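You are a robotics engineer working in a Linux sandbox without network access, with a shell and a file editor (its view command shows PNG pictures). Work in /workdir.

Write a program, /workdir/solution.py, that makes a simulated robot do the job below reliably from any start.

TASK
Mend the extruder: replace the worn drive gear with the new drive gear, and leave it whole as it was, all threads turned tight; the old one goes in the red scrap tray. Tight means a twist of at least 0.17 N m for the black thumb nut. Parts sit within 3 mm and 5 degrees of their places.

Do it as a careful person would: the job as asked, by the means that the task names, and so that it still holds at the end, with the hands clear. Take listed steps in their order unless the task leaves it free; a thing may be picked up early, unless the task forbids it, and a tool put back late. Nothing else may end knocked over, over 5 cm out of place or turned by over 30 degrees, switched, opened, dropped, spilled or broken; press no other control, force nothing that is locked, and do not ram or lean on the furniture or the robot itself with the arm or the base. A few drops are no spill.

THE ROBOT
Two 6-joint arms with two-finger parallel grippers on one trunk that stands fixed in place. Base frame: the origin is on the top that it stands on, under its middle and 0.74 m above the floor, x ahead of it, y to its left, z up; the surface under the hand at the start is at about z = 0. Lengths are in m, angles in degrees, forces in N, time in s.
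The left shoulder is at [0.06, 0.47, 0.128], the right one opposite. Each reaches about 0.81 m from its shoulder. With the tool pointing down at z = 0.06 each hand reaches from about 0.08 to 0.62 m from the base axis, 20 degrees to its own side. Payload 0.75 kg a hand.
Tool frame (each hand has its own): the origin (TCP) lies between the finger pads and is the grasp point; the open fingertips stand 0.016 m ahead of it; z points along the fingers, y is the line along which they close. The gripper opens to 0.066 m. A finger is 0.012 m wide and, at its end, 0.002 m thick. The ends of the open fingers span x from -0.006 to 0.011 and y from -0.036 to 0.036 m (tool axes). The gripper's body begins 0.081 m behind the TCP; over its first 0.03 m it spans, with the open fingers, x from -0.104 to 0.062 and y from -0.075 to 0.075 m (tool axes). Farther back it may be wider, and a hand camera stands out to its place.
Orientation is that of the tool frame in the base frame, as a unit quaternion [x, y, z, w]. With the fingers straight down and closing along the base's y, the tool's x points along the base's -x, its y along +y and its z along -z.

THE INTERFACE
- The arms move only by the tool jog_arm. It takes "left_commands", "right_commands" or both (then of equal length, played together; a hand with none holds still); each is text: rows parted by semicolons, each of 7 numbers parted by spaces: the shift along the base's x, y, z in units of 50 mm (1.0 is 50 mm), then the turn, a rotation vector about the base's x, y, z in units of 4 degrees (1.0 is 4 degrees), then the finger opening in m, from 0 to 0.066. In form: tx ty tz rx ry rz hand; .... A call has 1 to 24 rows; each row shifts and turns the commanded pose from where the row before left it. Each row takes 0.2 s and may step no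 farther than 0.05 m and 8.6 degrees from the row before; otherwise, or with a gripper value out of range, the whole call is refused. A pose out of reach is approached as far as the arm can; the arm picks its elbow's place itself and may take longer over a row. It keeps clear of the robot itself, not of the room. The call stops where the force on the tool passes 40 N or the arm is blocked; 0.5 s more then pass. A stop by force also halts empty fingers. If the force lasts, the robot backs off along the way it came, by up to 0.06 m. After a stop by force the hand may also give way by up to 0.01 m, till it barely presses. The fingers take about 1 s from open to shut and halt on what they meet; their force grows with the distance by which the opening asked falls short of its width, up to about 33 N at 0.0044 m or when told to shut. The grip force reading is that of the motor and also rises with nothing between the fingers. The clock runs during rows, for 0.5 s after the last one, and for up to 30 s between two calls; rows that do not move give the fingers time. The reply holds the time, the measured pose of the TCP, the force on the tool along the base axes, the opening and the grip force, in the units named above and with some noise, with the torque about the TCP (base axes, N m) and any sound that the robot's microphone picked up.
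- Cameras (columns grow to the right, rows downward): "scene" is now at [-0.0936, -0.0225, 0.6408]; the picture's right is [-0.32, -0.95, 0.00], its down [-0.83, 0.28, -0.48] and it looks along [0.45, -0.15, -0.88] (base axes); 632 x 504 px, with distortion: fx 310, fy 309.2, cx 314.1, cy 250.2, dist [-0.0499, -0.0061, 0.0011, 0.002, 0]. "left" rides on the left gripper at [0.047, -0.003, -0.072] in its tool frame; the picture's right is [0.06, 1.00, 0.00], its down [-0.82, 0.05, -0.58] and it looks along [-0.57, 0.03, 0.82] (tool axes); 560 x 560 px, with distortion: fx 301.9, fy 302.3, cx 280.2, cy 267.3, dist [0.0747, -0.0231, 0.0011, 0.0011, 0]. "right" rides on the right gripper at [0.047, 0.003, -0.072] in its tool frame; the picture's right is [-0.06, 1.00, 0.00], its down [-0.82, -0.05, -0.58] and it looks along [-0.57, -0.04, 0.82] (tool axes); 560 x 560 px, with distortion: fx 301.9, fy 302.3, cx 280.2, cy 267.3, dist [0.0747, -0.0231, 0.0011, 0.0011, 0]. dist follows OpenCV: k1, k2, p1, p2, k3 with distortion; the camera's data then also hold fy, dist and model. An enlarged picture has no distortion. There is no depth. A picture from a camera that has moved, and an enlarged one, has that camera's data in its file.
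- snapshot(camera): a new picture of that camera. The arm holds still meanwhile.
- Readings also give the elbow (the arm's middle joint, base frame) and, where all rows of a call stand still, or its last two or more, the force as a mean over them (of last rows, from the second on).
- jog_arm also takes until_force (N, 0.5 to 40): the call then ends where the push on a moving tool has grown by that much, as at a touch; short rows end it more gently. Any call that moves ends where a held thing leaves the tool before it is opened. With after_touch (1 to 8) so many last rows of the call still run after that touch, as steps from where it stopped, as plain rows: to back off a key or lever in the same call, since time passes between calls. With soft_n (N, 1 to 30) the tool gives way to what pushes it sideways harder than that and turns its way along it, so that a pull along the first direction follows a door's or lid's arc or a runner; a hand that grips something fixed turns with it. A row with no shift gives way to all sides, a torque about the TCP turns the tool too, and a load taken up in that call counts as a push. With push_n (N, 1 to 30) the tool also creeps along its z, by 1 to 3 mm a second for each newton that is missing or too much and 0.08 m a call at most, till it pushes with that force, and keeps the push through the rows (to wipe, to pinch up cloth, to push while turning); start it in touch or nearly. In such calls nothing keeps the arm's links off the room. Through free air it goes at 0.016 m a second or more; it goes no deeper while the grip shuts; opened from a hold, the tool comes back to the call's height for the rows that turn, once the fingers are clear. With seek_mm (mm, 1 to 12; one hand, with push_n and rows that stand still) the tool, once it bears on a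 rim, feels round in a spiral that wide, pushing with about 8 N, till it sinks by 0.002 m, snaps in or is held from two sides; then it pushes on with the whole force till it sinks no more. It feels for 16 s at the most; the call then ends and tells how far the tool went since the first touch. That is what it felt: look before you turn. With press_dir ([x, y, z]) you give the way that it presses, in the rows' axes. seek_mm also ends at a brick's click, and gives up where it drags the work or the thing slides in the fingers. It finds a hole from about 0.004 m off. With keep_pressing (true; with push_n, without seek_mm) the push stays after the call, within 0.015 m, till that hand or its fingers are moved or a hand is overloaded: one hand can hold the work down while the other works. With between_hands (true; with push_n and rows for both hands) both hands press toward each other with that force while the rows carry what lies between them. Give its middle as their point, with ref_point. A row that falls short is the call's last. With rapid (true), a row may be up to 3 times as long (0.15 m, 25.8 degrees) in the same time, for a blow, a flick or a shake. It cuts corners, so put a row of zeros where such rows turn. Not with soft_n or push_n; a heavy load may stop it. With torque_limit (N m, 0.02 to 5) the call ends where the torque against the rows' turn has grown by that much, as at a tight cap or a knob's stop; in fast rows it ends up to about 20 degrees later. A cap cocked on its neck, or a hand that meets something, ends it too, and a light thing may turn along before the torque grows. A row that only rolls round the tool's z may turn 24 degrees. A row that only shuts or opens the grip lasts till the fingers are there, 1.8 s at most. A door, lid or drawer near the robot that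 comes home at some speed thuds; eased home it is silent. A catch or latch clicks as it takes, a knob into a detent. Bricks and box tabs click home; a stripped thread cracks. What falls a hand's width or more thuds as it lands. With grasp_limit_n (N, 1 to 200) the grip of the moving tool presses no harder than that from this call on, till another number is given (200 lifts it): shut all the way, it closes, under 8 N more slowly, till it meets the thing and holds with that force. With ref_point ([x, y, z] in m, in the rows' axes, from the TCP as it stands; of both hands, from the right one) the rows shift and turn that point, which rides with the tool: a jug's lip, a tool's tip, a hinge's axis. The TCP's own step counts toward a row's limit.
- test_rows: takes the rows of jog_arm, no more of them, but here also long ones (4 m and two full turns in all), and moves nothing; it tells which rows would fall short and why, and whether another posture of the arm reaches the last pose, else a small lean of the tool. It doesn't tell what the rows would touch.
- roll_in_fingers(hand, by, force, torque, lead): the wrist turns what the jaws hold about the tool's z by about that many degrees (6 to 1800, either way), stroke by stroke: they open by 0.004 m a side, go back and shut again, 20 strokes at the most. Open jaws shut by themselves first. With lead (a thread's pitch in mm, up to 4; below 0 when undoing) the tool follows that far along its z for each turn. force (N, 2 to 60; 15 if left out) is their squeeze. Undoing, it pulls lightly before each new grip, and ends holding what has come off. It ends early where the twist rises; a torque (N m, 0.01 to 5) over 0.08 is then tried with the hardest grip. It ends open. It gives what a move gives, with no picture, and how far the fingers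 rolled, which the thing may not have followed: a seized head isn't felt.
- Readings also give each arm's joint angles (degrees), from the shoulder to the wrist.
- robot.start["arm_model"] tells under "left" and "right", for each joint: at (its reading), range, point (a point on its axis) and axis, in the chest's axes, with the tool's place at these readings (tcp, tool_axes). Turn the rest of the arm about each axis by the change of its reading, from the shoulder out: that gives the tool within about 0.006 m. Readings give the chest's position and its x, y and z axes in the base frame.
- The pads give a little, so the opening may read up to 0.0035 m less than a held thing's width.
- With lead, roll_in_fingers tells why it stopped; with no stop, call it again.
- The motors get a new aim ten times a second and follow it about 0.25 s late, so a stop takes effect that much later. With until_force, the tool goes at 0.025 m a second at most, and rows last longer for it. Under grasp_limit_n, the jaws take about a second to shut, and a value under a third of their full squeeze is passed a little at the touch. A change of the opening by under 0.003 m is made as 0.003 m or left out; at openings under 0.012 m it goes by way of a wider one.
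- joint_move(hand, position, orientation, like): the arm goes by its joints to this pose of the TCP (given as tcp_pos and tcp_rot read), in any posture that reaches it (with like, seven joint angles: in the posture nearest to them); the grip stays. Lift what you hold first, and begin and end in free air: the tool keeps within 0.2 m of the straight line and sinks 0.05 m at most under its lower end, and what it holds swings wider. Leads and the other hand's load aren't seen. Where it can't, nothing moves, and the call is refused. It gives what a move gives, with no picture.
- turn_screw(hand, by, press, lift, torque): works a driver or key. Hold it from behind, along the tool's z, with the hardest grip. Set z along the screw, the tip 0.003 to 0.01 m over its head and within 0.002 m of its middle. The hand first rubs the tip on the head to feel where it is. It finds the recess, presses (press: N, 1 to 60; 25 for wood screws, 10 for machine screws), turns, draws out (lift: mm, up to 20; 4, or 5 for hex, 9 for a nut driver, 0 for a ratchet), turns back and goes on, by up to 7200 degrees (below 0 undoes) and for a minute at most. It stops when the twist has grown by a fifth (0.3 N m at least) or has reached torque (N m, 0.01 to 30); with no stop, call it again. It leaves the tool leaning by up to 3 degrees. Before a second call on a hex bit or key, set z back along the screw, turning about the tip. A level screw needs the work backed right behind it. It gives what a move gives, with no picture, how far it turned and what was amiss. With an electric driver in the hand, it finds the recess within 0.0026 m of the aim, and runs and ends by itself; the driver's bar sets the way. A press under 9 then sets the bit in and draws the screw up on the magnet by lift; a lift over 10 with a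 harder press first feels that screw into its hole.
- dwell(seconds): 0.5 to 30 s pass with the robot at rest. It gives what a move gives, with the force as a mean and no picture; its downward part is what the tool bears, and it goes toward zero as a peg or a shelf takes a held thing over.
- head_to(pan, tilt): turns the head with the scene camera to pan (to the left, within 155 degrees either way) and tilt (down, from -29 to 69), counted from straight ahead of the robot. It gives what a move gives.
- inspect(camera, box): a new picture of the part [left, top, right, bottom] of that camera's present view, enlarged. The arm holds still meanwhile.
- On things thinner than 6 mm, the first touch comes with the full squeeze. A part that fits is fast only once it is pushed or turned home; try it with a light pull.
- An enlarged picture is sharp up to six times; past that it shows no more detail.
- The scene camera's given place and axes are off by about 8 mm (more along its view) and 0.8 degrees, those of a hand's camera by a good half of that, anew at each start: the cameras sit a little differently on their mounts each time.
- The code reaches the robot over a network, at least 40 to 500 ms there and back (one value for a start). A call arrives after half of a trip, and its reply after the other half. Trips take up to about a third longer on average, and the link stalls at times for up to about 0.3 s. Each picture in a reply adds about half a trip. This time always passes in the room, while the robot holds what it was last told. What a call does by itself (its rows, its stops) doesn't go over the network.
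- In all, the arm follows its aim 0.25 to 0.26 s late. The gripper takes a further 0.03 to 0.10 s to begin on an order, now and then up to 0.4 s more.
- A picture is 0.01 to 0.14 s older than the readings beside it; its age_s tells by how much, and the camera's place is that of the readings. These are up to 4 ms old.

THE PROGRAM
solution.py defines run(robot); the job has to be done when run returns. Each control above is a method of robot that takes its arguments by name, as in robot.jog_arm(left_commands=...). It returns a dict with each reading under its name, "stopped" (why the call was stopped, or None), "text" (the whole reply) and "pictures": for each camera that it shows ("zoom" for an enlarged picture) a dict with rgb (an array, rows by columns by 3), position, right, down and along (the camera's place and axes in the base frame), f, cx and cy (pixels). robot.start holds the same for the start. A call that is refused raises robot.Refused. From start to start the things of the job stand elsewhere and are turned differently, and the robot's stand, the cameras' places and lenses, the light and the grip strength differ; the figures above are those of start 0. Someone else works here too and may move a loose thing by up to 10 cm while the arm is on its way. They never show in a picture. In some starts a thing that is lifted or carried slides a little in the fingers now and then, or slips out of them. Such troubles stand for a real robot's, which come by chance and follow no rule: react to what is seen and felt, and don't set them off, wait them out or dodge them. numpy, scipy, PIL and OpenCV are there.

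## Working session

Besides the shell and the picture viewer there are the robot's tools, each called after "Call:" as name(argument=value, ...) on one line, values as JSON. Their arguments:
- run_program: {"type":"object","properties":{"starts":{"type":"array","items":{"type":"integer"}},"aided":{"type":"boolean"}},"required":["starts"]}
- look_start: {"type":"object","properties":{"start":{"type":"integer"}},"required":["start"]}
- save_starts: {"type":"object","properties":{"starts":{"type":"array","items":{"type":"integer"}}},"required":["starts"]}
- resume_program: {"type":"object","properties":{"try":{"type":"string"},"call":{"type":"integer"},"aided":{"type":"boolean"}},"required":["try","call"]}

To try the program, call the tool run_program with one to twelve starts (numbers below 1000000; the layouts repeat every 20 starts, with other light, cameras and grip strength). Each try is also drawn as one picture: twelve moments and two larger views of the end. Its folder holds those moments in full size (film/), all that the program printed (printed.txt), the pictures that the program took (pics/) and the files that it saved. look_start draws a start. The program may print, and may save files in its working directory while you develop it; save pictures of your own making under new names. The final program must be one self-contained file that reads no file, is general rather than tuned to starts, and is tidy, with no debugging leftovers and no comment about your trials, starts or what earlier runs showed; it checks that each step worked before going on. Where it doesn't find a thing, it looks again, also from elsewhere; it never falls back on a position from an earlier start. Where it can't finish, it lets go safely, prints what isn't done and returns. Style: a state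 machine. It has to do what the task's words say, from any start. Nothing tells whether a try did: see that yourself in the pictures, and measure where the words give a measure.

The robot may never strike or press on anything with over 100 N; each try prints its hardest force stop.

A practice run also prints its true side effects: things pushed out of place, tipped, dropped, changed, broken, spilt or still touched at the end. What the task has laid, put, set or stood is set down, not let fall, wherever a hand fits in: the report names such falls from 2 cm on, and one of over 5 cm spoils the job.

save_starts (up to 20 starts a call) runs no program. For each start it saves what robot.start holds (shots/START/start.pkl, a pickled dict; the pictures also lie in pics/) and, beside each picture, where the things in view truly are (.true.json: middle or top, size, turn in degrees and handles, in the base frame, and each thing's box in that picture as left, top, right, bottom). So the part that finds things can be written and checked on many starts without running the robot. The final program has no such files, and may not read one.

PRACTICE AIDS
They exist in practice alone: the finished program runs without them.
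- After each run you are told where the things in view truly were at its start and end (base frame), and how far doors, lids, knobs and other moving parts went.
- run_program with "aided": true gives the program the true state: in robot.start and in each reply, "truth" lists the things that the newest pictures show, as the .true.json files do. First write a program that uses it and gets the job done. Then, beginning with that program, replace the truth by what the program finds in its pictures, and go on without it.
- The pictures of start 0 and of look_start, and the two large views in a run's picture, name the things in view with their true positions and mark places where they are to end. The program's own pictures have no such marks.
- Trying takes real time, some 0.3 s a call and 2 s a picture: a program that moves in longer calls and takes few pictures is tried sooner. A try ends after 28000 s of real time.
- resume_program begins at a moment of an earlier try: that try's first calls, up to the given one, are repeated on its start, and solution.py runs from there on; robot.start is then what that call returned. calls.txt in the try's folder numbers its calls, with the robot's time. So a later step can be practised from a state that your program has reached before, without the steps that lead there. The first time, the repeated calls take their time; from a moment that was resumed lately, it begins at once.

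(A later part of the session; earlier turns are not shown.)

```bash
cd /workdir && cat src/e_job.py
```

```text
# ------------------------------------------------------------------ the job

WHOLE = [NEW_GEAR, COVER, NUT]
TRAVEL = 145         # height of the tool between places
POLE = np.array([[0, 0, z] for z in np.arange(0, 0.6, 0.02)])
BOARD = np.array([[0.14 * u, y, 0.265 * u] for u in np.linspace(0, 1, 11) for y in np.linspace(-0.21, 0.21, 15)])
ROOM = 32            # from the gripper to the leaflet, and to the axis of the head's pole
TIGHT = 0.37         # twist reading (N m) to turn the nut to; it includes the wrist's friction
THREAD_PITCH, THREAD_LENGTH = 1.0, 6.2
NUT_OPENING = 36
MAX_SETBACKS = 14


def grasp(part, lean, along=0):
    """The tool's pose in the part's frame, leaning about the line along which the fingers close."""
    height = part.tips + 4 * np.cos(np.radians(lean)) + 4 * abs(np.sin(np.radians(lean)))
    return at(along, 0, height) @ turned(y=180 - lean) @ at(-PAD, 0, 4 - TIPS)


def in_reach(position):
    return -0.1 < position[0] < 0.52 and abs(position[1]) < 0.42


class Job:
    """The state machine. Each state is a method; what is known of the things decides the next one."""

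    def __init__(self, robot):
        self.robot = robot
        self.left, self.right = self.arms = Arm(robot, "left"), Arm(robot, "right")
        self.random = np.random.default_rng(0)
        self.scene_shift = np.zeros(3)
        self.extruder = self.scrap_tray = self.parts_tray = self.scene = None
        self.obstacles = POLE
        self.stack = [WORN_GEAR, COVER, NUT]     # what is on the extruder, from below
        self.places = {}                         # poses of the other parts
        self.holder = self.held = self.in_hand = None
        self.nut_height = 0
        self.surveyed = self.scrapped = self.tight = self.checked = False

    # ---- the machine

    def next_part(self):
        """The loose part that is due: the worn gear for the tray, then what the stack lacks."""
        if self.stack != WHOLE[:len(self.stack)] or self.stack == WHOLE:
            return None
        return WHOLE[len(self.stack)] if self.scrapped else WORN_GEAR

    def next_state(self):
        if not self.surveyed:
            return self.survey
        if self.held is WORN_GEAR:
            return self.scrap
        if self.held:
            return self.fit if self.held is self.next_part() else self.park
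        if self.next_part():
            return self.pick_up
        if self.stack != WHOLE:
            return self.unscrew if self.stack[-1] is NUT else self.take_off
        if not self.tight:
            return self.tighten
        return None if self.checked else self.check

    def run(self):
        setbacks = 0
        while (state := self.next_state()) and setbacks < MAX_SETBACKS:
            try:
                self.enter(state)
            except (Setback, self.robot.Refused) as setback:
                print(f"{state.__name__}: {setback}")
                setbacks += 1
                self.surveyed = False
        print("the extruder is mended" if state is None else f"not done, from this step on: {state.__name__}")

    def enter(self, state):
        print(state.__name__)
        state()

    # ---- states

    def survey(self):
        """Draw the arms back and find the things with the scene camera."""
        for arm in self.arms:
            self.rest(arm)
        self.robot.head_to(pan=0, tilt=62)
        self.scene = self.scene_view()
        self.find_extruder()
        self.find_leaflet()
        self.scrap_tray, self.parts_tray = self.find_tray(self.scene, red, 0.018), self.find_tray(self.scene, blue, 0.008)
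        if NEW_GEAR not in self.stack and self.held is not NEW_GEAR:
            self.places[NEW_GEAR] = upright(self.parts_tray * [1, 1, 0] + [0, 0, 0.006], 0)
        self.surveyed = True

    def unscrew(self):
        arm = self.nearer_arm(NUT)
        self.approach_nut(arm)
        undone = self.nut_height
        for _ in range(30):
            first, last = self.stroke(arm)
            if undone > THREAD_LENGTH + 0.3 and self.nut_height > THREAD_LENGTH - 1.4:
                in_hand = self.grip_nut(arm, last, PAD)
                if self.comes_along(arm, in_hand):
                    self.hold(arm, NUT, in_hand)
                    self.draw_off()
                    return
            self.grip_nut(arm, first)
            undone += self.turn_nut(arm, last - first)[0]
        raise Setback("the nut does not come off")

    def take_off(self):
        part = self.stack[-1]
        arm = self.right if part is WORN_GEAR else self.nearer_arm(part)
        self.overlook(arm)
        G, seat = self.plan_at_seat(arm, part)
        on_extruder = inv(self.extruder) @ seat
        arm.opening = (part.width + 18) * MM
        self.travel(arm, raised(seat @ G, 45))
        self.see_extruder(arm)
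        seat = self.extruder @ on_extruder
        arm.go(raised(seat @ G, 15), seat @ G, step=8)
        arm.settle(seat @ G)
        self.shut_on(arm, part, seat)
        self.draw_off()

    def park(self):
        self.put_down(self.free_spot(self.holder))

    def scrap(self):
        arm = self.holder
        self.travel(arm, self.viewpoint(arm, self.scrap_tray, 150))
        self.scrap_tray = self.find_tray(arm.look(), red, 0.018)
        self.put_down(self.scrap_tray * [1, 1, 0] + [0, 0, 0.004])
        self.scrapped = True

    def pick_up(self):
        part = self.next_part()
        arm = self.left if part is NEW_GEAR else self.nearer_arm(part)
        self.make_way(arm)
        G, T = self.plan_at_seat(arm, part)[0], self.places[part]
        yaw = heading(self.plan_yaw(arm, T, G) if part.tooth else T)
        arm.opening = (part.width + 18) * MM
        self.travel(arm, raised(upright(T[:3, 3], yaw) @ G, 45))
        for doubt, reach in (((12, 12, 2, 1, 1, 8), 35), ((2, 2, 1.5, 0.7, 0.7, 8), 0)):
            T, score = self.find_part(arm.look(T[:3, 3], 140 if reach or not part.tooth else 100), part, T, doubt, reach)
            if score < 0.45:
                raise Setback(f"the {part.name} is not where it was")
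            goal = T @ turned(z=yaw - heading(T) if part.tooth else 0) @ G
            if reach:
                arm.go(raised(goal, 22), goal, step=8)
            arm.settle(goal, 0.9)
        self.shut_on(arm, part, T)
        arm.go(raised(arm.pose, 20), step=8)
        self.see_held()

    def fit(self):
        """Put the held part on its post."""
        arm, part = self.holder, self.held
        G = inv(self.in_hand)
        seat = self.extruder @ part.seat
        self.travel(arm, raised((self.plan_yaw(arm, seat, G) if part.tooth else seat) @ G, part.entry + 25))
        self.see_extruder(arm, 6)
        self.engage(arm, part)
        self.lower(arm, part)
        self.let_go()
        self.nut_height = 7
        self.stack.append(part)
        height = self.height_on_post(self.overlook(arm), part, *((7, 2) if part is NUT else (0, 4)))
        if height is None or height > (9 if part is NUT else 2):
            raise Setback(f"the {part.name} is not seated")

    def tighten(self):
        arm = self.nearer_arm(NUT)
        self.approach_nut(arm)
        for _ in range(30):
            first, last = self.stroke(arm)
            self.grip_nut(arm, last)
            arm.push(raised(arm.pose, -4.5))
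            resisted = self.turn_nut(arm, first - last, pace=22 if self.nut_height > 2 else 8, torque_limit=0.15)[1]
            if resisted and self.nut_height < 2 and self.twist_home(arm, first, last):
                self.tight = True
                return
        raise Setback("the nut does not get tight")

    def check(self):
        arm = self.nearer_arm(NUT)
        view = self.overlook(arm)
        for part in (COVER, NUT):
            height = self.height_on_post(view, part)
            if height is None or height > 1.5:
                raise Setback(f"the {part.name} is not seated")
        for arm in self.arms:
            self.rest(arm)
        self.checked = True

    # ---- finding things

    def scene_view(self, box=None):
        reply = self.robot.inspect(camera="scene", box=box) if box else self.robot.snapshot(camera="scene")
        view = View(reply["pictures"]["zoom" if box else "scene"])
        view.pose[:3, 3] += self.scene_shift
        return view

    def assembly(self, without=()):
        return joined((BODY, at()), *[(part.shape, raised(part.seat, self.nut_height if part is NUT else 0))
                                      for part in self.stack if part not in without])

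    def find_extruder(self):
        patches = [centre for centre, sides in self.scene.patches(red, 0.075) if in_reach(centre) and 20 < sides[0] < 105]
        for centre in sorted(patches, key=lambda centre: centre[0]):
            x, y = np.clip(self.scene.project(centre), [75, 60], self.scene.size - [75, 60]).astype(int).tolist()
            search = Search(self.scene_view([x - 75, y - 60, x + 75, y + 60]), self.assembly(),
                            upright(centre * [1, 1, 0], 0), MIDDLE[:3, 3], (30, 30, 10, 1, 1, 300))
            yaws = range(0, 360, 5) if self.extruder is None else heading(self.extruder) + np.arange(-80, 81, 5)
            T, score = search.scan([search.swung(search.guess, z=yaw) for yaw in yaws], 45, 10)
            if score > 0.48:
                foot = self.scene.at_height(self.scene.project(T[:3, 3]), 0)
                self.extruder = upright(foot, heading(T))
                return
        raise Setback("the extruder is not in sight")

    def find_leaflet(self):
        """Search the table beyond the extruder for the leaflet, so as to keep clear of it."""
        guess = upright(self.extruder[:3, 3] * [1, 0, 0] + [0.18, 0, 0], 0)
        search = Search(self.scene, leaflet_shape(), guess, np.zeros(3), (150, 150, 6, 1, 1, 20))
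        starts = [guess @ at(x, y) @ turned(z=yaw) for x in range(-120, 121, 60) for y in range(-200, 201, 100)
                  for yaw in range(-24, 25, 4)]
        T, score = search.scan(starts, 60, 10)
        if score > 0.45:
            self.obstacles = np.r_[POLE, apply(T, BOARD)]

    def find_tray(self, view, colour, z):
        trays = [(abs(sides - 112).sum(), *centre) for centre, sides in view.patches(colour, z)
                 if in_reach(centre) and 85 < sides[1] and sides[0] < 145
                 and norm(centre[:2] - self.extruder[:2, 3]) > 0.08]
        if not trays:
            raise Setback(f"the {colour.__name__} tray is not in sight")
        return np.array(min(trays)[1:])

    def see_extruder(self, arm, doubt=3, without=(), point=None):
        """Look at the extruder from where the hand is, and note its pose."""
        view = arm.look(apply(self.extruder, MIDDLE[:3, 3]) if point is None else point, 150)
        blockers = [(part.shape, self.extruder @ raised(part.seat, self.nut_height)) for part in without]
        if self.holder is arm:
            blockers.append((self.held.shape, arm.pose @ self.in_hand))
        swing = 1 + doubt / 6
        search = Search(view, self.assembly(without), self.extruder, MIDDLE[:3, 3],
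                        (doubt, doubt, doubt, swing, swing, 1 + swing), blockers)
        T, score = search.locate(12 + 2 * doubt)
        if score < 0.5:
            raise Setback("the extruder is not where it was")
        self.extruder = T
        return view

    def make_way(self, arm):
        """Draw the other arm back. The first time that this one is to work, calibrate it on the extruder."""
        self.rest(self.left if arm is self.right else self.right)
        if not arm.calibrated:
            self.calibrate(arm)

    def overlook(self, arm):
        """Bring an empty hand over the extruder and look at it."""
        self.make_way(arm)
        self.travel(arm, self.viewpoint(arm, apply(self.extruder, [0, 0, 0.09]), 55))
        return self.see_extruder(arm, 8, [NUT] if NUT in self.stack else [])

    def calibrate(self, arm):
        first = not any(other.calibrated for other in self.arms)
        before, sightings, doubt = self.extruder, [], 10 if first else 5
        arm.opening = 0.04
        for distance, roll, lean in ((90, 0, 0), (60, 120, 20), (55, 0, 25), (60, -120, 5)):
            self.travel(arm, self.viewpoint(arm, apply(self.extruder, [0, 0, 0.09]), distance, roll, lean))
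            view = self.see_extruder(arm, (20, 10, 8, 8)[len(sightings)])
            sightings.append((arm.q, inv(view.pose) @ self.extruder))
            self.extruder, misfit = arm.calibrate(sightings, before, doubt)
        if misfit > 2.5:
            raise Setback("the views of the extruder do not agree")
        self.extruder, misfit = arm.calibrate(sightings, before, doubt, arm.sight_fingers())
        if misfit > 2.5:
            self.extruder, _ = arm.calibrate(sightings, before, doubt)
        if first:
            shift = (self.extruder - before)[:3, 3]
            self.scene_shift, self.scrap_tray, self.parts_tray = shift, self.scrap_tray + shift, self.parts_tray + shift
            self.scene.pose[:3, 3] += shift
            self.places = {part: pose(position=shift) @ T for part, T in self.places.items()}
            self.find_leaflet()
        arm.calibrated = True

    def find_part(self, view, part, guess, doubt, reach=0):
        """The part's pose and the score of the fit, trying each phase of its teeth."""
        search = Search(view, part.shape, guess, np.array([0, 0, part.height * MM]), doubt)
        starts = [search.swung(guess, z=part.tooth * k / 4) for k in ((-2, -1, 0, 1) if part.tooth else (0,))]
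        best = max((search.fit(T, (7, 5, 3.5, 2.5, 2, 1.5, 1.5)) for T in starts), key=lambda found: found[1])
        if reach and best[1] < 0.7:
            if not part.tooth:
                starts = [search.swung(guess, z=k * doubt[5] / 2) for k in range(-4, 5)]
            best = max(best, search.scan(starts, reach, 8), key=lambda found: found[1])
        return best

    def height_on_post(self, view, part, near=0, spread=2):
        """How high (mm) the part sits over its seat, or None if it is not on its post."""
        seat = self.extruder @ part.seat
        fits = [self.find_part(view, part, raised(seat, z), (0.3, 0.3, 3, 0.5, 0.5, 8 if part.tooth else 0.5))
                for z in np.arange(max(near - spread, 0), near + spread + 0.1, 2)]
        T, score = max(fits, key=lambda found: found[1])
        miss = (inv(seat) @ T)[:3, 3] / MM
        return miss[2] if score > 0.42 and norm(miss[:2]) < 2 else None

    # ---- moving about

    def nearer_arm(self, part):
        return min(self.arms, key=lambda arm: norm((self.extruder @ part.seat)[:3, 3] - arm.base))

    def room(self, T):
        """The distance (mm) from the gripper's body at T to the nearest obstacle."""
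        local = apply(inv(T), self.obstacles) / MM
        return norm(np.maximum(np.maximum(GRIPPER_LOW - local, local - GRIPPER_HIGH), 0), axis=1).min()

    def cost(self, arm, T):
        """How badly T suits the arm, as a place to work at and to lift from."""
        crowding = max(ROOM + 8 - self.room(T), 0) / 4
        return arm.strain(T) + arm.strain(self.aloft(T)) / 3 + crowding ** 2

    @staticmethod
    def aloft(T):
        return raised(T, max(TRAVEL - T[2, 3] / MM, 0))

    def viewpoint(self, arm, point, distance, roll=0, lean=0):
        """A pose that points the tool at a point from so far (mm), leaning outwards as much as it needs."""
        x, y, _ = point - arm.base
        outward = upright(point, np.degrees(np.arctan2(y, x)))
        options = [(outward @ turned(y=180 - more) @ turned(z=roll) @ at(z=-distance), more - lean)
                   for more in range(lean, 61, 5)]
        return min(options, key=lambda option: self.cost(arm, option[0]) + option[1] / 8)[0]

    def travel(self, arm, T):
        """Up, across and down to T; by a detour, and turning the hand there, where the way is tight."""
        up, over = self.aloft(arm.pose), self.aloft(T)
        spot = np.array([0.2, np.copysign(0.15, arm.base[1]), max(up[2, 3], over[2, 3])])
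        enough = min(ROOM, self.room(up) - 3, self.room(over) - 3)

        def tightest(stops):
            return min(enough, *(self.room(arm.forward(q + arm.calibration[:6])[0]) for q in arm.route([up, *stops])))

        across = max([over], [pose(up[:3, :3], spot), pose(over[:3, :3], spot), over], key=tightest)
        if up[2, 3] - arm.pose[2, 3] > 4 * MM:
            arm.go(up, step=15)
        arm.go(*across, T, step=30)

    def rest(self, arm):
        T = pose(turn([0, 180, 0]), [0.28, np.copysign(0.34, arm.base[1]), 0.2])
        if norm(gap(arm.pose, T)[:3]) > 50:
            self.travel(arm, T)

    # ---- handling parts

    def plan_at_seat(self, arm, part):
        """The grasp that suits the part at its seat best, and the part's pose there."""
        yaws = {NUT: range(0, 360, 15), COVER: (0,)}.get(part, [yaw + half for yaw in range(-30, 31, 10) for half in (0, 180)])
        leans = (part.lean,) if part is NUT else (*range(-50, 51, 10), part.lean)
        grasps = [(at(10) @ turned(z=half) if part is COVER else at()) @ grasp(part, lean)
                  for lean in leans for half in ((0, 180) if part is COVER else (0,))]
        options = [(G, self.extruder @ part.seat @ turned(z=yaw), yaw) for G in grasps for yaw in yaws]

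        def cost(option):
            G, seat, yaw = option
            lean = np.degrees(np.arcsin(-G[2, 0]))
            askew = 0 if part is NUT else np.sin(np.radians(yaw)) ** 2 * 4
            return self.cost(arm, seat @ G) + abs(lean - part.lean) / 6 + askew

        best = min(options, key=cost)
        if not np.isfinite(cost(best)):
            raise Setback(f"the {arm.side} arm does not reach the seat of the {part.name}")
        return best[:2]

    def plan_yaw(self, arm, T, G):
        """T, turned about the vertical so that the grasp G suits the arm best."""
        options = [pose(turn([0, 0, yaw]) @ T[:3, :3], T[:3, 3]) for yaw in range(0, 360, 15)]
        return min(options, key=lambda P: self.cost(arm, P @ G) + abs(arm.roll(P @ G) - arm.roll()) / 200)

    def hold(self, arm, part, in_hand):
        self.holder, self.held, self.in_hand = arm, part, in_hand
        self.places.pop(part, None)

    def shut_on(self, arm, part, T):
        arm.set_fingers(0)
        if abs(arm.width - part.width) > 3:
            arm.set_fingers(part.width + 18)
            raise Setback(f"the fingers missed the {part.name}")
        in_hand = inv(arm.pose) @ T
        in_hand[1, 3] = 0
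        self.hold(arm, part, in_hand)

    def let_go(self):
        arm, part = self.holder, self.held
        arm.set_fingers(part.width + 14)
        self.holder = self.held = None
        arm.go(raised(arm.pose, 25), step=8)

    def see_held(self, view=None):
        """Measure how the part lies in the fingers."""
        arm, part = self.holder, self.held
        if arm.width < part.width - 6:
            self.holder = self.held = None
            raise Setback(f"the {part.name} slipped out of the fingers")
        T = arm.pose @ self.in_hand
        view = view or arm.look(T[:3, 3], 100 if part.tooth else 170)
        T, score = self.find_part(view, part, T, (1.5, 1.5, 1.5, 2, 2, 8 if part.tooth else 1), 10)
        if score > 0.42:
            self.in_hand = inv(arm.pose) @ T
        return score

    def draw_off(self):
        """Lift the held part straight up until it is clear of the posts."""
        arm, part = self.holder, self.held
        seat, start, stalls = self.extruder @ part.seat, arm.pose, 0
        while (left := part.entry + 8 - gap(seat, arm.pose @ self.in_hand)[2]) > 3:
            height = gap(start, arm.pose)[2]
            stopped = arm.push(raised(start, height + min(left + 3, 10) + 2 * stalls), step=5)
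            stalls += gap(start, arm.pose)[2] < height + 2
            if stopped or stalls > 3:
                raise Setback(f"the {part.name} does not lift off")
        self.stack.remove(part)
        self.see_held()

    def free_spot(self, arm):
        """A bare place on the table that the arm reaches at ease."""
        taken = [(self.extruder[:3, 3], 0.17), (self.scrap_tray, 0.125), (self.parts_tray, 0.125)]
        taken += [(T[:3, 3], 0.09) for T in self.places.values()]
        tall = self.obstacles[self.obstacles[:, 2] > 0.05]
        around = np.array([[x, y, 0] for x in np.linspace(-0.05, 0.05, 9) for y in np.linspace(-0.05, 0.05, 9)])

        def cost(spot):
            pixels = np.clip(self.scene.project(spot + around), 0, self.scene.size - 1).astype(int)
            colours = self.scene.balanced[pixels[:, 1], pixels[:, 0]]
            odd = (colours.max(axis=1) > 1.3 * colours.min(axis=1)) | (abs(np.log(colours[:, 1] / np.median(colours[:, 1]))) > 0.4)
            crowding = sum(max(radius - norm((spot - centre)[:2]), 0) for centre, radius in taken)
            crowding += max(0.18 - norm((tall - spot)[:, :2], axis=1).min(), 0)
            reach = norm((spot - arm.base)[:2])
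            return 20 * odd.mean() + 100 * crowding + 30 * max(0.31 - reach, reach - 0.47, 0) + norm(spot - self.extruder[:3, 3])

        return min((np.array([x, y, 0]) for x in np.arange(0, 0.4, 0.02) for y in np.arange(-0.36, 0.37, 0.02)), key=cost)

    def put_down(self, spot):
        """Stand the held part on the spot."""
        arm, part = self.holder, self.held
        T = self.plan_yaw(arm, pose(position=spot), inv(self.in_hand))
        self.travel(arm, raised(T @ inv(self.in_hand), 18))
        self.see_held()
        G = self.levelled(T) @ inv(self.in_hand)
        arm.go(raised(G, 5), step=8)
        for _ in range(8):
            height = gap(G, arm.pose)[2]
            stopped = arm.push(raised(G, height - 2.5))
            if stopped or (height < 4 and height - gap(G, arm.pose)[2] < 1):
                break
        self.places[part] = arm.pose @ self.in_hand
        self.let_go()

    def levelled(self, T):
        """T, turned about its z to the heading that a round part has in the hand."""
        return T @ turned(z=heading(inv(T) @ self.holder.pose @ self.in_hand)) if self.held.tooth else T

    def over_seat(self, height, shift=(0, 0), swivel=0):
        """The tool's pose that holds the part so high over its seat, shifted (mm) or turned about the stud."""
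        stud = self.extruder @ NUT.seat
        seat = stud @ turned(z=swivel) @ inv(stud) @ self.levelled(self.extruder @ self.held.seat)
        return at(*shift, height) @ seat @ inv(self.in_hand)

    def off_seat(self):
        return gap(self.over_seat(0) @ self.in_hand, self.holder.pose @ self.in_hand)

    def engage(self, arm, part):
        """Feel for the post with light touches round the place where the camera puts it."""
        outward = unit((self.extruder[:3, 3] - arm.base)[:2])
        for touch in range(36):
            if touch % 4 == 0:
                arm.go(self.over_seat(part.entry + 5), step=8)
                view = self.see_extruder(arm, point=(arm.pose @ self.in_hand)[:3, 3])
                self.see_held(view if part.tooth else None)
            spread = min(0.12 * touch, 1.0)
            shift = self.random.normal(size=2) * spread
            arm.settle(self.over_seat(part.entry + 2.5, shift), 0.35, 2, 5)
            stalls = 0
            while stalls < 3:
                height = min(self.off_seat()[2], part.entry + 1)
                if height < part.entry - 4.2:
                    return
                rubs = [0] if stalls == 0 else np.array([1, -1, 0]) * (0.5 * stalls + 0.5 * spread)
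                if arm.push(*[self.over_seat(height - 4, shift + rub * outward) for rub in rubs], step=1.5):
                    break
                stalls += height - self.off_seat()[2] < 0.8
            arm.go(raised(arm.pose, part.entry + 4 - self.off_seat()[2]), step=8)
        raise Setback(f"the {part.name} does not go on its post")

    def lower(self, arm, part):
        """Slide the engaged part down, wiggling it where it catches."""
        floor = 7 if part is NUT else 0
        shift, stalls = np.clip(self.off_seat()[:2], -1, 1) / 2, 0
        for _ in range(40):
            height = self.off_seat()[2]
            if height < floor + 2 and (stalls or height < floor):
                return
            wiggle = self.random.normal(size=(2, 3)) * min(0.4 * stalls, 1.5)
            goal = max(height - 5, floor - 2.5)
            arm.push(*[self.over_seat(goal, shift + w[:2] / 2, 0 if part.tooth else w[2]) for w in wiggle], step=2.5)
            stalls = stalls + 1 if height - self.off_seat()[2] < 0.8 else 0
            if stalls > 3 and part.tooth:
                return
        raise Setback(f"the {part.name} does not go down")

    # ---- turning the nut

    def at_nut(self, yaw, offset=0.5):
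        """The tool's pose for turning the nut, whose axis lies at this offset along the tool's x."""
        nut = raised(self.extruder @ NUT.seat, self.nut_height)
        return nut @ turned(z=yaw - heading(nut)) @ at(z=NUT.tips + 1 + TIPS) @ turned(y=180) @ at(-offset)

    def stroke(self, arm):
        """The ends of the longest run of headings that the wrist and the obstacles allow, in anticlockwise order."""
        yaws = np.arange(-150, 151, 7.5) - arm.roll(self.at_nut(0))
        rooms = np.array([self.room(self.at_nut(yaw)) for yaw in yaws])
        clear = rooms >= min(ROOM, np.percentile(rooms, 65))
        runs = np.split(np.arange(len(yaws)), np.flatnonzero(np.diff(clear)) + 1)
        return yaws[max((run for run in runs if clear[run[0]]), key=len)[[0, -1]]]

    def approach_nut(self, arm):
        height = self.height_on_post(self.overlook(arm), NUT, 4, 4)
        if height is None:
            raise Setback("the nut is not on its stud")
        self.nut_height = max(height, 0)
        arm.opening = NUT_OPENING * MM
        self.travel(arm, raised(self.at_nut(np.mean(self.stroke(arm))), 25))
        self.see_extruder(arm, 3, [NUT])
        arm.go(self.at_nut(np.mean(self.stroke(arm))), step=8)

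    @staticmethod
    def release_nut(arm):
        if not arm.opening:
            arm.push(arm.pose, hold=1)
            arm.set_fingers(NUT_OPENING)

    def grip_nut(self, arm, yaw, offset=0.5):
        """Swing the open fingers round to the heading and shut them on the nut. Returns its pose in the hand."""
        self.release_nut(arm)
        if arm.spin(arm.roll(self.at_nut(yaw)) - arm.roll()):
            raise Setback("the hand cannot swing round the nut")
        height = self.height_on_post(self.see_extruder(arm, 3, [NUT]), NUT, self.nut_height, 0)
        self.nut_height = self.nut_height if height is None else max(height, 0)
        arm.settle(self.at_nut(yaw, offset))
        arm.set_fingers(0)
        if abs(arm.width - NUT.width) > 3:
            arm.set_fingers(NUT_OPENING)
            raise Setback("the fingers missed the nut")
        in_hand = inv(arm.pose) @ raised(self.extruder @ NUT.seat, self.nut_height)
        in_hand[1, 3] = 0
        return in_hand

    def turn_nut(self, arm, angle, **options):
        """Turn the gripped nut anticlockwise by the angle. Returns how far it should have risen, and any stop."""
        roll = arm.roll()
        stopped = arm.spin(angle, **options)
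        rise = (arm.roll() - roll) / 360 * THREAD_PITCH
        self.nut_height = max(self.nut_height + rise, 0)
        return rise, stopped

    def comes_along(self, arm, in_hand):
        """Pull lightly: does the gripped nut rise from the extruder? If not, go back down."""
        start = arm.pose
        if not arm.push(raised(start, 7)) and arm.width > NUT.width - 3:
            self.see_extruder(arm, 3, [NUT])
            if gap(self.extruder @ NUT.seat, arm.pose @ in_hand)[2] > self.nut_height + 2.2:
                return True
        arm.push(start)
        return False

    def twist_home(self, arm, first, last):
        """Turn the seated nut on in small steps until the twist shows that it is tight."""
        self.grip_nut(arm, min(last, (first + last) / 2 + 55), 1.5)
        twists, tight = [0], False
        for _ in np.arange(4, min(last - first, 110), 4):
            if arm.spin(-4, hold=1):
                break
            twists.append(arm.twist)
            steady = np.convolve(twists, [0.5, 0.5], "valid")
            tight = steady.max() > 0.28
            if steady[-1] > TIGHT or (tight and steady.argmax() < len(steady) - 3):
                break
        print(f"twist on the nut: {max(twists):.2f} N m")
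        self.release_nut(arm)
        return tight


def run(robot):
    Job(robot).run()
```

```bash
cd /workdir && cat devrun.py mk.sh brief.sh devlib.py mont.py
```

```text
# ---- development harness
import pickle,glob,time,sys,traceback
np.set_printoptions(precision=2, suppress=True, linewidth=170)
RESUME=None;STOP=None;MAXSET=None
PARTS={p.name:p for p in(NUT,COVER,WORN_GEAR,NEW_GEAR)}
TRUE={'thumb nut':'black thumb nut','cover':'extruder cover','worn gear':'worn drive gear','new gear':'new drive gear'}
class Tap:
    def __init__(s,robot): s.robot=robot;s.start=robot.start;s.Refused=robot.Refused;s.n=0;s.truth={};s.last={};s.pics=0;s.t=0
    def __getattr__(s,name):
        def call(**kw):
            s.n+=1;r=getattr(s.robot,name)(**kw);s.last=r;s.t=r.get('t',s.t);s.pics+=bool(r.get('pictures'))
            for t in r.get('truth',[]):
                o=s.truth.get(t['name']);s.truth[t['name']]=t
                if o and 'centre' in t and t['name'] not in TRUE.values():
                    d=np.array(t['centre'])-o['centre']
                    if norm(d)>.0035 or abs(wrapped(t['yaw']-o['yaw']))>3.5: log('MOVED',t['name'],d*1e3,t['yaw']-o['yaw'],t['tilt'])
            TEXTS.append('#%d %s %s\n%s'%(s.n,name,kw,r['text']))
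            if r.get('stopped'): log('STOP',r['stopped'])
            ex=[l for l in r['text'].split('\n') if not l.startswith(('left','right','chest','head pan','t:','stopped')) and 'times; it has' not in l and l.strip()]
            if ex: log('SAID',ex)
            return r
        return call
LOG=[];TEXTS=[];TAP=None
def log(*a):
    LOG.append('%4d %5.0f '%(TAP.n,TAP.t)+' '.join(('%.2f'%x if isinstance(x,(float,np.floating)) else str(x)) for x in a))
def tru(name):
    t=TAP.truth.get(TRUE.get(name,name));return t and (t.get('centre'),t['yaw'],t.get('tilt'))
import types
sys.modules['devsol']=_m=types.ModuleType('devsol')
for _c in(Arm,View,Shape): _c.__module__='devsol';setattr(_m,_c.__name__,_c)
class P(pickle.Pickler):
    def persistent_id(s,o):
        if isinstance(o,Part): return o.name
        if isinstance(o,Tap): return 'tap'
class U(pickle.Unpickler):
    def persistent_load(s,k): return TAP if k=='tap' else PARTS[k]
    def find_class(s,m,n): return globals()[n] if n in('Arm','View','Shape') else super().find_class(m,n)
def wrap(cls,name,after):
    f=getattr(cls,name,None)
    if f is None: return
    def g(self,*a,**k):
        r=f(self,*a,**k);after(self,r,*a,**k);return r
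    g.__name__=name;setattr(cls,name,g)
def rel(T): return np.r_[T[:3,3]*1e3,heading(T),tilt(T)]
VIEWS=[]
def keep(view,shape,T,tag,score,blockers=()):
    VIEWS.append(dict(n=TAP.n,pic=TAP.pics,tag=tag,score=score,T=T,pose=view.pose.copy(),f=view.f,c=view.centre,blockers=[b[1] for b in view.blockers]))
    im=view.rgb[...,::-1].copy()
    try:
        for p in view.project(apply(T,visible(view,shape,T,blockers)[0])): cv2.circle(im,(int(p[0]*8),int(p[1]*8)),6,(0,255,0),-1,cv2.LINE_AA,3)
    except Exception: pass
    cv2.putText(im,'%d %s %.2f'%(TAP.n,tag,score),(4,22),0,.7,(0,255,255),2)
    cv2.imwrite('v%04d_%s.jpg'%(TAP.n,tag.replace(' ','')),im,[1,80])
wrap(Search,'locate',lambda s,r,*a,**k:(log(' locate',r[1],gap(s.guess@MIDDLE,r[0]@MIDDLE)),keep(s.view,s.shape,r[0],'body',r[1],s.blockers)))
wrap(Job,'find_part',lambda s,r,v,p,g,d,reach=0:(log(' part',p.name,r[1],gap(g,r[0]),tru(p.name) or ''),keep(v,p.shape,r[0],p.name,r[1]) if d[0]>.5 else 0))
wrap(Arm,'calibrate',lambda s,r,*a:log(' cal',s.side,r[1],rel(r[0]),s.calibration))
wrap(Job,'height_on_post',lambda s,r,v,p,*a,**k:log(' height',p.name,r))
wrap(Job,'see_held',lambda s,r,*a,**k:log(' held',r,s.in_hand[:3,3]*1e3,s.in_hand[:3,2],'w',s.holder.width))
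wrap(Job,'shut_on',lambda s,r,a,p,T:log(' shut',p.name,a.width,s.in_hand[:3,3]*1e3,a.q))
wrap(Job,'grip_nut',lambda s,r,a,*x:log(' grip',a.width,s.nut_height,r[:3,3]*1e3,rel(s.extruder),tru('extruder') or ''))
wrap(Job,'find_extruder',lambda s,r:log(' scene',rel(s.extruder),tru('extruder') or ''))
wrap(Job,'find_leaflet',lambda s,r:log(' leaflet',s.obstacles[37:38],tru('extruder leaflet') or ''))
wrap(Job,'comes_along',lambda s,r,*a:log(' comes',r))
wrap(Arm,'sight_fingers',lambda s,r:log(' fingers',None if r is None else apply(moved(s.mount,s.calibration[6:]),r)*1e3-[PAD,0,TIPS]))
wrap(Job,'free_spot',lambda s,r,*a:log(' spot',r))
wrap(Job,'engage',lambda s,r,a,p:log(' ENGAGED',p.name,s.off_seat()))
wrap(Job,'lower',lambda s,r,a,p:log(' lowered',p.name,s.off_seat()))
JOB=None
def after_push(a,r,*x,**k):
    j=JOB;log('   push',gap(a.pose,x[-1])[:3],'F',np.array(TAP.last[a.side+'_wrist_force']),'tw',a.twist,'w',a.width,*(('off',j.off_seat()) if j.holder is a and j.scrapped else ()))
wrap(Arm,'push',after_push)
wrap(Arm,'spin',lambda a,r,x,*y,**k:log('   spin',x,'roll',a.roll(),'F',np.array(TAP.last[a.side+'_wrist_force']),'tw',a.twist,'w',a.width) if not a.opening else 0)
wrap(Arm,'settle',lambda a,r,T,*x,**k:log('   settle',gap(a.pose,T)[:3]))
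MOVES=[];VERBOSE=0
_follow=Arm.follow
def follow(a,way,free,**k):
    q0,aim0,lag0=a.q,a.aim,a.lag.copy();r=_follow(a,way,free,**k)
    MOVES.append(dict(n=TAP.n,side=a.side,q0=q0,aim0=aim0,way=way,q=a.q,aim=a.aim,lag=lag0,free=free,stopped=r,w=a.width,J=a.forward(a.q)[1]))
    if VERBOSE: log('     mv',int(free),'want',(way[-1]-q0)[:5],'got',(a.q-q0)[:5],'lead',(a.aim-a.q)[:5],'lag',a.lag[[1,2,7,8]])
    return r
Arm.follow=follow
class Stop(Exception): pass
class Dev(Job):
    def enter(self,state):
        with open('snap_%04d.pkl'%TAP.n,'wb') as f: P(f).dump({k:v for k,v in vars(self).items()})
        log('==',state.__name__,self.held.name if self.held else '');print(TAP.n,end=' ')
        if state.__name__==STOP: raise Stop
        try: Job.enter(self,state)
        except Setback as e:
            log('SETBACK',e);raise
def run(robot):
    global TAP,JOB,MAX_SETBACKS
    TAP=Tap(robot);t0=time.process_time()
    if MAXSET: MAX_SETBACKS=MAXSET
    if RESUME:
        JOB=Dev.__new__(Dev);TAP.n=RESUME[2]
        vars(JOB).update(U(open('/workdir/runs/%03d_start%d/snap_%04d.pkl'%RESUME,'rb')).load())
    else: JOB=Dev(TAP)
    try: JOB.run()
    except Stop: pass
    except Exception: log(traceback.format_exc());raise
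    finally:
        open('texts.txt','w').write('\n'.join(TEXTS));open('log.txt','w').write('\n'.join(LOG)+'\n');pickle.dump(VIEWS,open('views.pkl','wb'));pickle.dump(MOVES,open('moves.pkl','wb'));print('calls',TAP.n,'pics',TAP.pics,'cpu %.0f'%(time.process_time()-t0))
# usage: sh mk.sh final | sh mk.sh 'RESUME=(27,100);MAXSET=1'
cd /workdir
cat src/[a-z]_*.py > solution.py
if [ "$1" != final ]; then cat devrun.py >> solution.py; echo "$1" >> solution.py; fi
python3 -c "import solution"
for d in runs/$1_start*; do echo "#### $d  $(tail -1 $d/printed.txt)"; grep -E 'SETBACK|MOVED|STOP|fingers|Error|comes|ENGAGED' $d/log.txt | cut -c1-170; grep -E 'twist on|mended|not done' $d/printed.txt; done
import sys,pickle,glob,json,numpy as np
sys.path.insert(0,'/workdir')
import solution as S
from solution import *
class Dummy: n=0;t=0;pics=0;truth={}
S.TAP=Dummy()
def snap(run,start,call): 
    j=S.Dev.__new__(S.Dev);vars(j).update(S.U(open('/workdir/runs/%03d_start%d/snap_%04d.pkl'%(run,start,call),'rb')).load());return j
def moves(run,start): return pickle.load(open('/workdir/runs/%03d_start%d/moves.pkl'%(run,start),'rb'))
def views(run,start): return pickle.load(open('/workdir/runs/%03d_start%d/views.pkl'%(run,start),'rb'))
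def picture(f):
    p=json.load(open(f[:-4]+'.json'));p['rgb']=cv2.imread(f)[...,::-1];return p
import sys, cv2, numpy as np
def mont(files, out, cols=3, size=520, rot=()):
    ims=[]
    for i,f in enumerate(files):
        im=cv2.imread(f) if isinstance(f,str) else f
        if i in rot: im=im[::-1,::-1].copy()
        s=size/max(im.shape[:2])
        im=cv2.resize(im,None,fx=s,fy=s,interpolation=cv2.INTER_AREA if s<1 else cv2.INTER_CUBIC)
        c=np.zeros((size,size,3),np.uint8); c[:im.shape[0],:im.shape[1]]=im[:size,:size]
        if isinstance(f,str): cv2.putText(c,'/'.join(f.split('/')[-3::2])[:-4],(3,14),0,0.45,(0,255,255),1)
        ims.append(c)
    while len(ims)%cols: ims.append(np.zeros((size,size,3),np.uint8))
    cv2.imwrite(out,np.vstack([np.hstack(ims[i:i+cols]) for i in range(0,len(ims),cols)]))
if __name__=='__main__':
    mont([f for f in sys.argv[4:] if __import__("os").path.exists(f)],sys.argv[1],int(sys.argv[2]),int(sys.argv[3]))
```

View /workdir/start0/pics/000_scene.png

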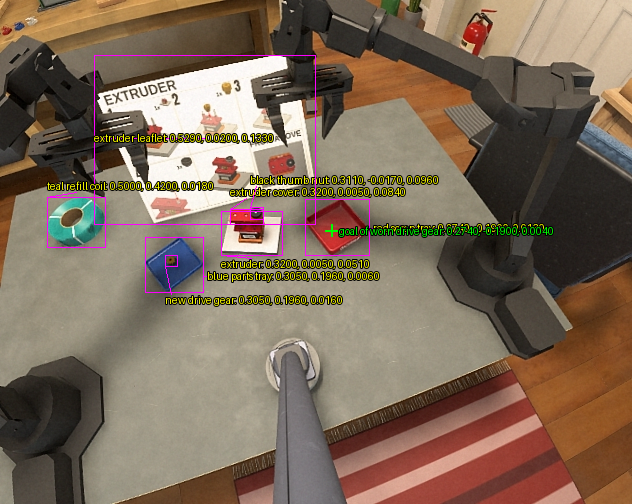

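```bash
cd /workdir && ls runs | tail -8 && ls runs/037_start0 | grep -v '^v0' | head -40 && cat runs/037_start0/printed.txt && grep -v '     mv' runs/037_start0/log.txt | cut -c1-200 | sed -n 1,140p
```

```text
036_start1
036_start3
036_start5
037_start0
037_start1
037_start2
037_start5
038_start2
calls.txt
film
film.png
log.txt
moves.pkl
pics
printed.txt
snap_0000.pkl
snap_0005.pkl
snap_0088.pkl
snap_0097.pkl
snap_0114.pkl
snap_0122.pkl
snap_0140.pkl
snap_0149.pkl
snap_0175.pkl
snap_0199.pkl
snap_0201.pkl
snap_0206.pkl
snap_0214.pkl
snap_0256.pkl
snap_0265.pkl
snap_0284.pkl
snap_0370.pkl
solution.py
views.pkl
0 survey
5 unscrew
88 park
97 take_off
114 park
122 take_off
140 scrap
149 pick_up
175 fit
199 pick_up
pick_up: the cover is not where it was
201 survey
206 pick_up
214 fit
256 pick_up
265 fit
284 tighten
twist on the nut: 0.42 N m
370 check
the extruder is mended
calls 374 pics 69 cpu 38
   0     0 == survey 
   4     8 SAID ['taken']
   5     8  scene [ 327.84   -7.32    0.   -111.43    0.  ] ([0.32, 0.005, 0.051], -112.0, 0)
   5     8  leaflet [[0.44 0.01 0.01]] ([0.529, 0.02, 0.133], -91.0, 0)
   5     8 == unscrew 
   7    17  locate 0.73 [-3.9   8.51 -0.43 -1.18 -2.94  1.06]
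   7    17  cal right 0.37 [ 324.09   -2.19    0.   -111.64    0.  ] [-1.8  -0.06  0.14  3.04  0.43 -0.26  0.38 -0.94 -0.07 -0.1   0.    0.  ]
   9    24  locate 0.78 [-2.04  3.96 -0.08 -0.8   0.08 -0.02]
   9    24  cal right 0.45 [ 325.28    1.48    0.   -111.8     0.  ] [-1.82 -0.23  0.32  3.    0.   -0.06 -2.85  0.1   0.66 -0.18  0.38 -0.  ]
  11    30  locate 0.70 [-0.   -1.44 -0.56 -0.18 -0.28 -0.17]
  11    30  cal right 0.45 [ 324.3     3.61    0.   -112.39    0.  ] [-1.47  0.03 -0.36  2.79  0.47  0.89 -3.3  -0.27  1.88 -0.29  0.28  0.02]
  14    38  locate 0.75 [ 0.04  0.42  0.57 -0.1   0.4   0.02]
  14    38  cal right 0.54 [ 324.9     4.49    0.   -112.39    0.  ] [-1.45  0.15 -0.49  2.72  0.39  0.92 -3.62 -0.14  1.77 -0.29  0.4   0.02]
  15    38  fingers [-0.18  0.15 -1.86]
  15    38  cal right 0.56 [ 323.95    3.3     0.   -112.46    0.  ] [-1.41 -0.32 -0.06  2.7   0.41  1.04 -3.51 -0.24  3.58 -0.29  0.37  0.01]
  15    38  leaflet [[0.43 0.02 0.01]] ([0.529, 0.02, 0.133], -91.0, 0)
  17    45  locate 0.73 [ 0.09 -0.03  0.03  0.38 -0.19  0.19]
  17    45  part thumb nut 0.60 [ 0.03  0.32 -0.15  0.02  0.07 -7.  ] ([0.311, -0.017, 0.096], -112.0, 0)
  17    45  part thumb nut 0.57 [ 0.03  0.04 -0.7   0.05 -0.01 -7.9 ] ([0.311, -0.017, 0.096], -112.0, 0)
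  17    45  part thumb nut 0.56 [ 0.02  0.08 -2.68  0.07 -0.01 -7.87] ([0.311, -0.017, 0.096], -112.0, 0)
  17    45  part thumb nut 0.56 [ 0.02  0.1  -4.65  0.   -0.14  6.72] ([0.311, -0.017, 0.096], -112.0, 0)
  17    45  part thumb nut 0.39 [-0.21 -0.05 -3.37  0.07  0.09 -7.22] ([0.311, -0.017, 0.096], -112.0, 0)
  17    45  height thumb nut -0.16
  19    48  locate 0.80 [-0.03  0.01  0.3  -0.29  0.06 -0.16]
  22    53  locate 0.73 [ 0.2  -0.    0.55 -0.24  0.29 -0.12]
  22    53  part thumb nut 0.60 [-0.14 -0.31 -0.26  0.22  0.06  7.17] ([0.311, -0.017, 0.096], -112.0, 0)
  22    53  height thumb nut -0.26
  22    53    settle [-0.09  0.58  1.84]
  23    55  grip 23.70 0 [ 1.24  0.   19.65] [ 324.      3.09    0.88 -112.55    0.2 ] ([0.32, 0.005, 0.051], -112.0, 0)
  24    59    spin 300.00 roll 149.41 F [ -6.3 -11.8   0.1] tw -0.04 w 22.80
  25    60    push [ 0.02 -0.03 -0.03] F [ -7.9 -15.8  -1.5] tw 0.04 w 22.80
  28    66  locate 0.75 [ 0.07  0.38  0.11 -0.13  0.05 -0.18]
  28    66  part thumb nut 0.57 [-0.01 -0.4  -0.52  0.11  0.02 -6.04] ([0.311, -0.017, 0.096], 175.0, 0)
  28    66  height thumb nut 0.31
  31    72    settle [-0.16 -0.19 -1.06]
  32    73  grip 23.70 0.31 [ 0.45  0.   22.46] [ 323.99    3.29    1.   -112.73    0.33] ([0.32, 0.005, 0.051], -112.0, 0)
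  33    77    spin 300.00 roll 149.30 F [-2.4 -5.1  0.6] tw -0.06 w 23.70
  34    79    push [-0.09  0.06 -0.06] F [ -9.6 -18.6  -8.1] tw 0.00 w 23.70
  37    84  locate 0.74 [-0.08 -0.28 -0.23  0.01  0.11  0.03]
  37    84  part thumb nut 0.61 [-0.07 -0.39 -0.01  0.21  0.06  5.88] ([0.311, -0.017, 0.097], 112.0, 0)
  37    84  height thumb nut 1.13
  39    88    settle [ 0.28 -0.05  0.09]
  40    90  grip 23.70 1.13 [ 0.61  0.   21.76] [ 323.76    3.02    0.77 -112.7     0.4 ] ([0.32, 0.005, 0.051], -112.0, 0)
  41    94    spin 300.00 roll 149.89 F [ -6.9 -13.   -7.1] tw -0.06 w 23.70
  42    95    push [0.02 0.21 0.15] F [ -7.3 -11.6  -3.7] tw -0.01 w 23.70
  45   101  locate 0.76 [-1.35 -3.2  -0.12 -0.15  0.03  0.45]
  45   101  part thumb nut 0.60 [-0.05 -0.4  -0.02  0.16  0.08  6.14] ([0.31, -0.021, 0.098], 53.0, 0)
  45   101  height thumb nut 1.95
  45   101    settle [-0.72  0.11 -0.05]
  46   103  grip 22.80 1.95 [ 0.44  0.   22.26] [ 322.38   -0.4     0.66 -112.25    0.54] ([0.319, 0.002, 0.051], -111.0, 0)
  47   107    spin 300.00 roll 150.00 F [-2.7 -3.8 -0.4] tw -0.04 w 22.80
  48   108    push [ 0.01 -0.08 -0.04] F [ -7.4 -13.4  -6.1] tw 0.02 w 22.80
  51   114  locate 0.75 [0.06 0.1  0.27 0.18 0.01 0.04]
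  51   114  part thumb nut 0.57 [-0.09 -0.34  0.13  0.14  0.07  6.44] ([0.31, -0.021, 0.099], -7.0, 0)
  51   114  height thumb nut 2.91
  54   120    settle [0.2  0.75 1.61]
  55   121  grip 23.70 2.91 [ 1.57  0.   19.76] [ 322.43   -0.06    0.93 -112.21    0.42] ([0.319, 0.002, 0.051], -111.0, 0)
  56   125    spin 300.00 roll 149.71 F [ -8.  -12.9  -2.8] tw -0.07 w 23.20
  57   126    push [-0.02 -0.09 -0.06] F [ -8.4 -15.3  -5.4] tw 0.03 w 23.20
  60   132  locate 0.75 [-0.9  -0.93  0.22 -0.25 -0.01  0.52]
  60   132  part thumb nut 0.51 [-0.02 -0.43 -0.15  0.02  0.05  1.07] ([0.309, -0.022, 0.1], -72.0, 0)
  60   132  height thumb nut 3.59
  62   136    settle [-0.15 -0.53  0.69]
  63   137  grip 23.70 3.59 [ 0.06  0.   20.99] [ 321.54   -1.34    1.15 -111.7     0.59] ([0.318, 0.001, 0.051], -111.0, 0)
  64   141    spin 300.00 roll 149.60 F [-3.5 -7.5 -0.2] tw -0.06 w 23.70
  65   142    push [0. 0. 0.] F [-1.8 -3.5  0.5] tw -0.02 w 23.70
  68   148  locate 0.76 [ 0.16 -0.18 -0.23  0.02  0.07 -0.11]
  68   148  part thumb nut 0.53 [-0.01 -0.44  0.02  0.04  0.08 -0.25] ([0.309, -0.022, 0.1], -133.0, 0)
  68   148  height thumb nut 4.44
  69   151    settle [0.07 0.57 0.24]
  70   152  grip 23.50 4.44 [ 1.34  0.   21.3 ] [ 321.61   -1.5     0.92 -111.8     0.62] ([0.318, 0.001, 0.051], -111.0, 0)
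  71   156 MOVED extruder [-2. -4.  0.] 1.00 0
  71   156    spin 300.00 roll 149.89 F [ -8.8 -17.8  -7.3] tw -0.07 w 23.00
  72   158    push [0.33 0.61 0.5 ] F [ -6.1 -14.6  -3.9] tw 0.03 w 23.00
  75   163  locate 0.76 [-1.7  -3.62 -0.06  0.05 -0.06  1.01]
  75   163  part thumb nut 0.49 [-0.04 -0.34  0.1   0.04  0.06  3.92] ([0.308, -0.026, 0.101], 172.0, 0)
  75   163  height thumb nut 5.36
  75   163    settle [ 0.12 -0.23  1.83]
  76   166  grip 23.70 5.36 [ 0.34  0.   20.04] [ 320.     -5.05    0.86 -110.79    0.55] ([0.316, -0.003, 0.051], -110.0, 0)
  77   170    spin 300.00 roll 149.79 F [ -7.4 -14.1  -4.5] tw -0.06 w 23.50
  78   171    push [ 0.16 -0.92 -1.92] F [-3.6 -5.9 -3.3] tw 0.01 w 23.50
  81   174  locate 0.78 [ 0.05 -0.23  0.04  0.3  -0.37  0.22]
  81   174  part thumb nut 0.65 [-0.21 -0.19 -0.49  0.01 -0.16  5.32] ([0.308, -0.026, 0.102], 99.0, 0)
  81   174  height thumb nut 5.71
  83   178    settle [-0.26 -0.42 -1.46]
  84   180  grip 23.00 5.71 [ 2.76  0.   23.  ] [ 320.56   -4.87    0.9  -110.57    0.14] ([0.316, -0.003, 0.051], -110.0, 0)
  85   182    push [-0.59 -1.06 -0.  ] F [-3.  -6.1 -4.5] tw -0.01 w 23.00
  86   182  locate 0.81 [-0.1   0.18 -0.09  0.02 -0.    0.  ]
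  86   182  comes True
  87   184    push [-0.52 -0.91 -0.6 ] F [ -5.7 -10.8  -5.5] tw -0.01 w 23.00
  88   184  part thumb nut 0.70 [-0.25 -0.11 -0.11  0.71 -0.84 -8.45] ([0.309, -0.024, 0.119], 99.0, 0)
  88   184  held 0.70 [ 2.49 -0.03 23.11] [-0.02  0.   -1.  ] w 23.00
  88   184 == park thumb nut
  88   184  spot [ 0.16 -0.1   0.  ]
  91   191  part thumb nut 0.60 [-0.02 -0.05 -0.03  0.03  0.03 -0.03] ([0.155, -0.103, 0.026], 98.0, 1)
  91   191  held 0.60 [ 2.45  0.01 23.15] [-0.02  0.01 -1.  ] w 23.00
  93   194    push [0.15 0.51 0.24] F [-1.7 -4.1  3.6] tw -0.01 w 23.00
  94   196    push [-0.02 -0.77 -0.81] F [ 1.4  8.  -0.8] tw -0.05 w 23.00
  95   198    push [ 0.25 -1.1  -2.08] F [ -2.6 -10.6   6.1] tw -0.03 w 23.00
  97   202 == take_off 
 101   214  locate 0.74 [-0.1  -0.41 -0.96  0.35 -0.13  0.1 ]
 103   217  locate 0.74 [-0.2   0.04  0.16 -0.34  0.03 -0.05]
 108   227    settle [ 0.04 -0.02  0.29]
 109   229  shut cover 29.00 [-6.58  0.   17.68] [ 62.13  37.5   59.5   -2.79  83.01 -10.  ]
 110   230    push [0.25 0.33 4.97] F [-2.7 -5.1 -6.5] tw 0.01 w 29.00
 111   232    push [-0.09  0.3   3.11] F [-3.9 -6.5 -5.9] tw -0.07 w 29.00
 112   234    push [-0.09 -0.38  1.56] F [ 0.5  0.6 -7.8] tw -0.02 w 29.00
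 113   236    push [-0.26 -0.8  -0.68] F [ 0.7  1.7 -6.3] tw -0.01 w 29.00
 114   236  part cover 0.80 [ 0.12  0.23  1.01 -0.27  0.   -0.12] ([0.317, -0.002, 0.115], -110.0, 0)
 114   236  held 0.80 [-6.84 -0.04 16.67] [-0.01  0.   -1.  ] w 29.00
 114   236 == park cover
 114   236  spot [ 0.36 -0.34  0.  ]
 117   244  part cover 0.87 [ 0.01  0.01  0.11 -0.05  0.13  0.02] ([0.359, -0.341, 0.028], -149.0, 1)
 117   244  held 0.87 [-6.86 -0.03 16.57] [-0.01  0.   -1.  ] w 29.00
 119   248    push [ 0.34 -0.84 -0.37] F [8.9 4.2 2.1] tw -0.12 w 29.00
 120   250    push [ 0.08 -0.99 -2.01] F [-10.7  -3.6   9.4] tw -0.03 w 29.00
 122   254 == take_off 
 125   261  locate 0.65 [ 0.45  0.21 -0.79  0.07  0.08  0.03]
 127   267  locate 0.65 [-0.18 -0.08  1.14 -0.1  -0.04 -0.13]
 133   281    settle [ 0.22 -0.3   2.92]
 134   282  shut worn gear 20.00 [ 2.28  0.   25.05] [62.24 40.83 56.11 -2.79 83.7  -9.7 ]
 135   284    push [ 0.35 -0.17  0.82] F [-4.9 -9.7 -5.3] tw 0.01 w 20.00
 136   286    push [ 0.19 -0.15  4.46] F [ 1.3  2.3 -8.6] tw 0.03 w 20.00
 137   288    push [0.37 0.1  1.92] F [-4.6 -9.9 -7.3] tw 0.01 w 20.00
 138   290    push [0.47 0.27 1.43] F [ -4.7 -10.4  -5.4] tw -0.01 w 20.00
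 139   292    push [ 0.12 -0.43  1.59] F [ 3.7  7.9 -4.4] tw 0.04 w 20.00
 140   292  part worn gear 0.77 [ 0.26  0.68  0.18 -0.17  0.08 -5.17] ([0.316, -0.003, 0.108], -110.0, 0)
 140   292  held 0.77 [ 1.55 -0.01 24.86] [ 0.01  0.   -1.  ] w 20.00
 140   292 == scrap worn gear
 145   301  part worn gear 0.82 [ 0.02  0.05  0.02  0.13 -0.06 -0.01] ([0.272, -0.194, 0.035], -129.0, 0)
 145   301  held 0.82 [ 1.5   0.   24.84] [ 0.01  0.   -1.  ] w 20.00
 147   305    push [-1.09 -0.84 -1.89] F [4.4 7.2 0.6] tw 0.01 w 20.00
 149   309 == pick_up 
 153   319  locate 0.83 [-11.24  -9.33  -1.02  -2.98   1.46   1.03]
 153   319  cal left 0.42 [ 318.12   -1.28    0.   -110.37    0.  ] [-0.08  0.21 -0.52 -2.5   2.23 -0.97 -3.    0.32 -1.52 -0.05  0.11  0.02]
 155   325  locate 0.83 [-2.24  9.94 -1.76  1.25  0.08 -0.14]
 155   325  cal left 0.58 [ 317.47    0.36    0.   -110.47    0.  ] [ 0.08  0.18 -0.84 -1.92  2.15 -0.97 -0.11  3.22  0.26 -0.6   0.51 -0.  ]
 158   333  locate 0.77 [ 0.45 -2.22  0.92 -0.62 -0.82  0.02]
 158   333  cal left 1.00 [ 315.76    1.88    0.   -109.77    0.  ] [ 0.17  0.14 -0.06 -1.88  1.59 -0.2  -0.12  3.77 -3.85 -0.64  0.81 -0.03]
 161   340  locate 0.82 [0.37 0.08 0.53 0.09 0.47 0.07]
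```

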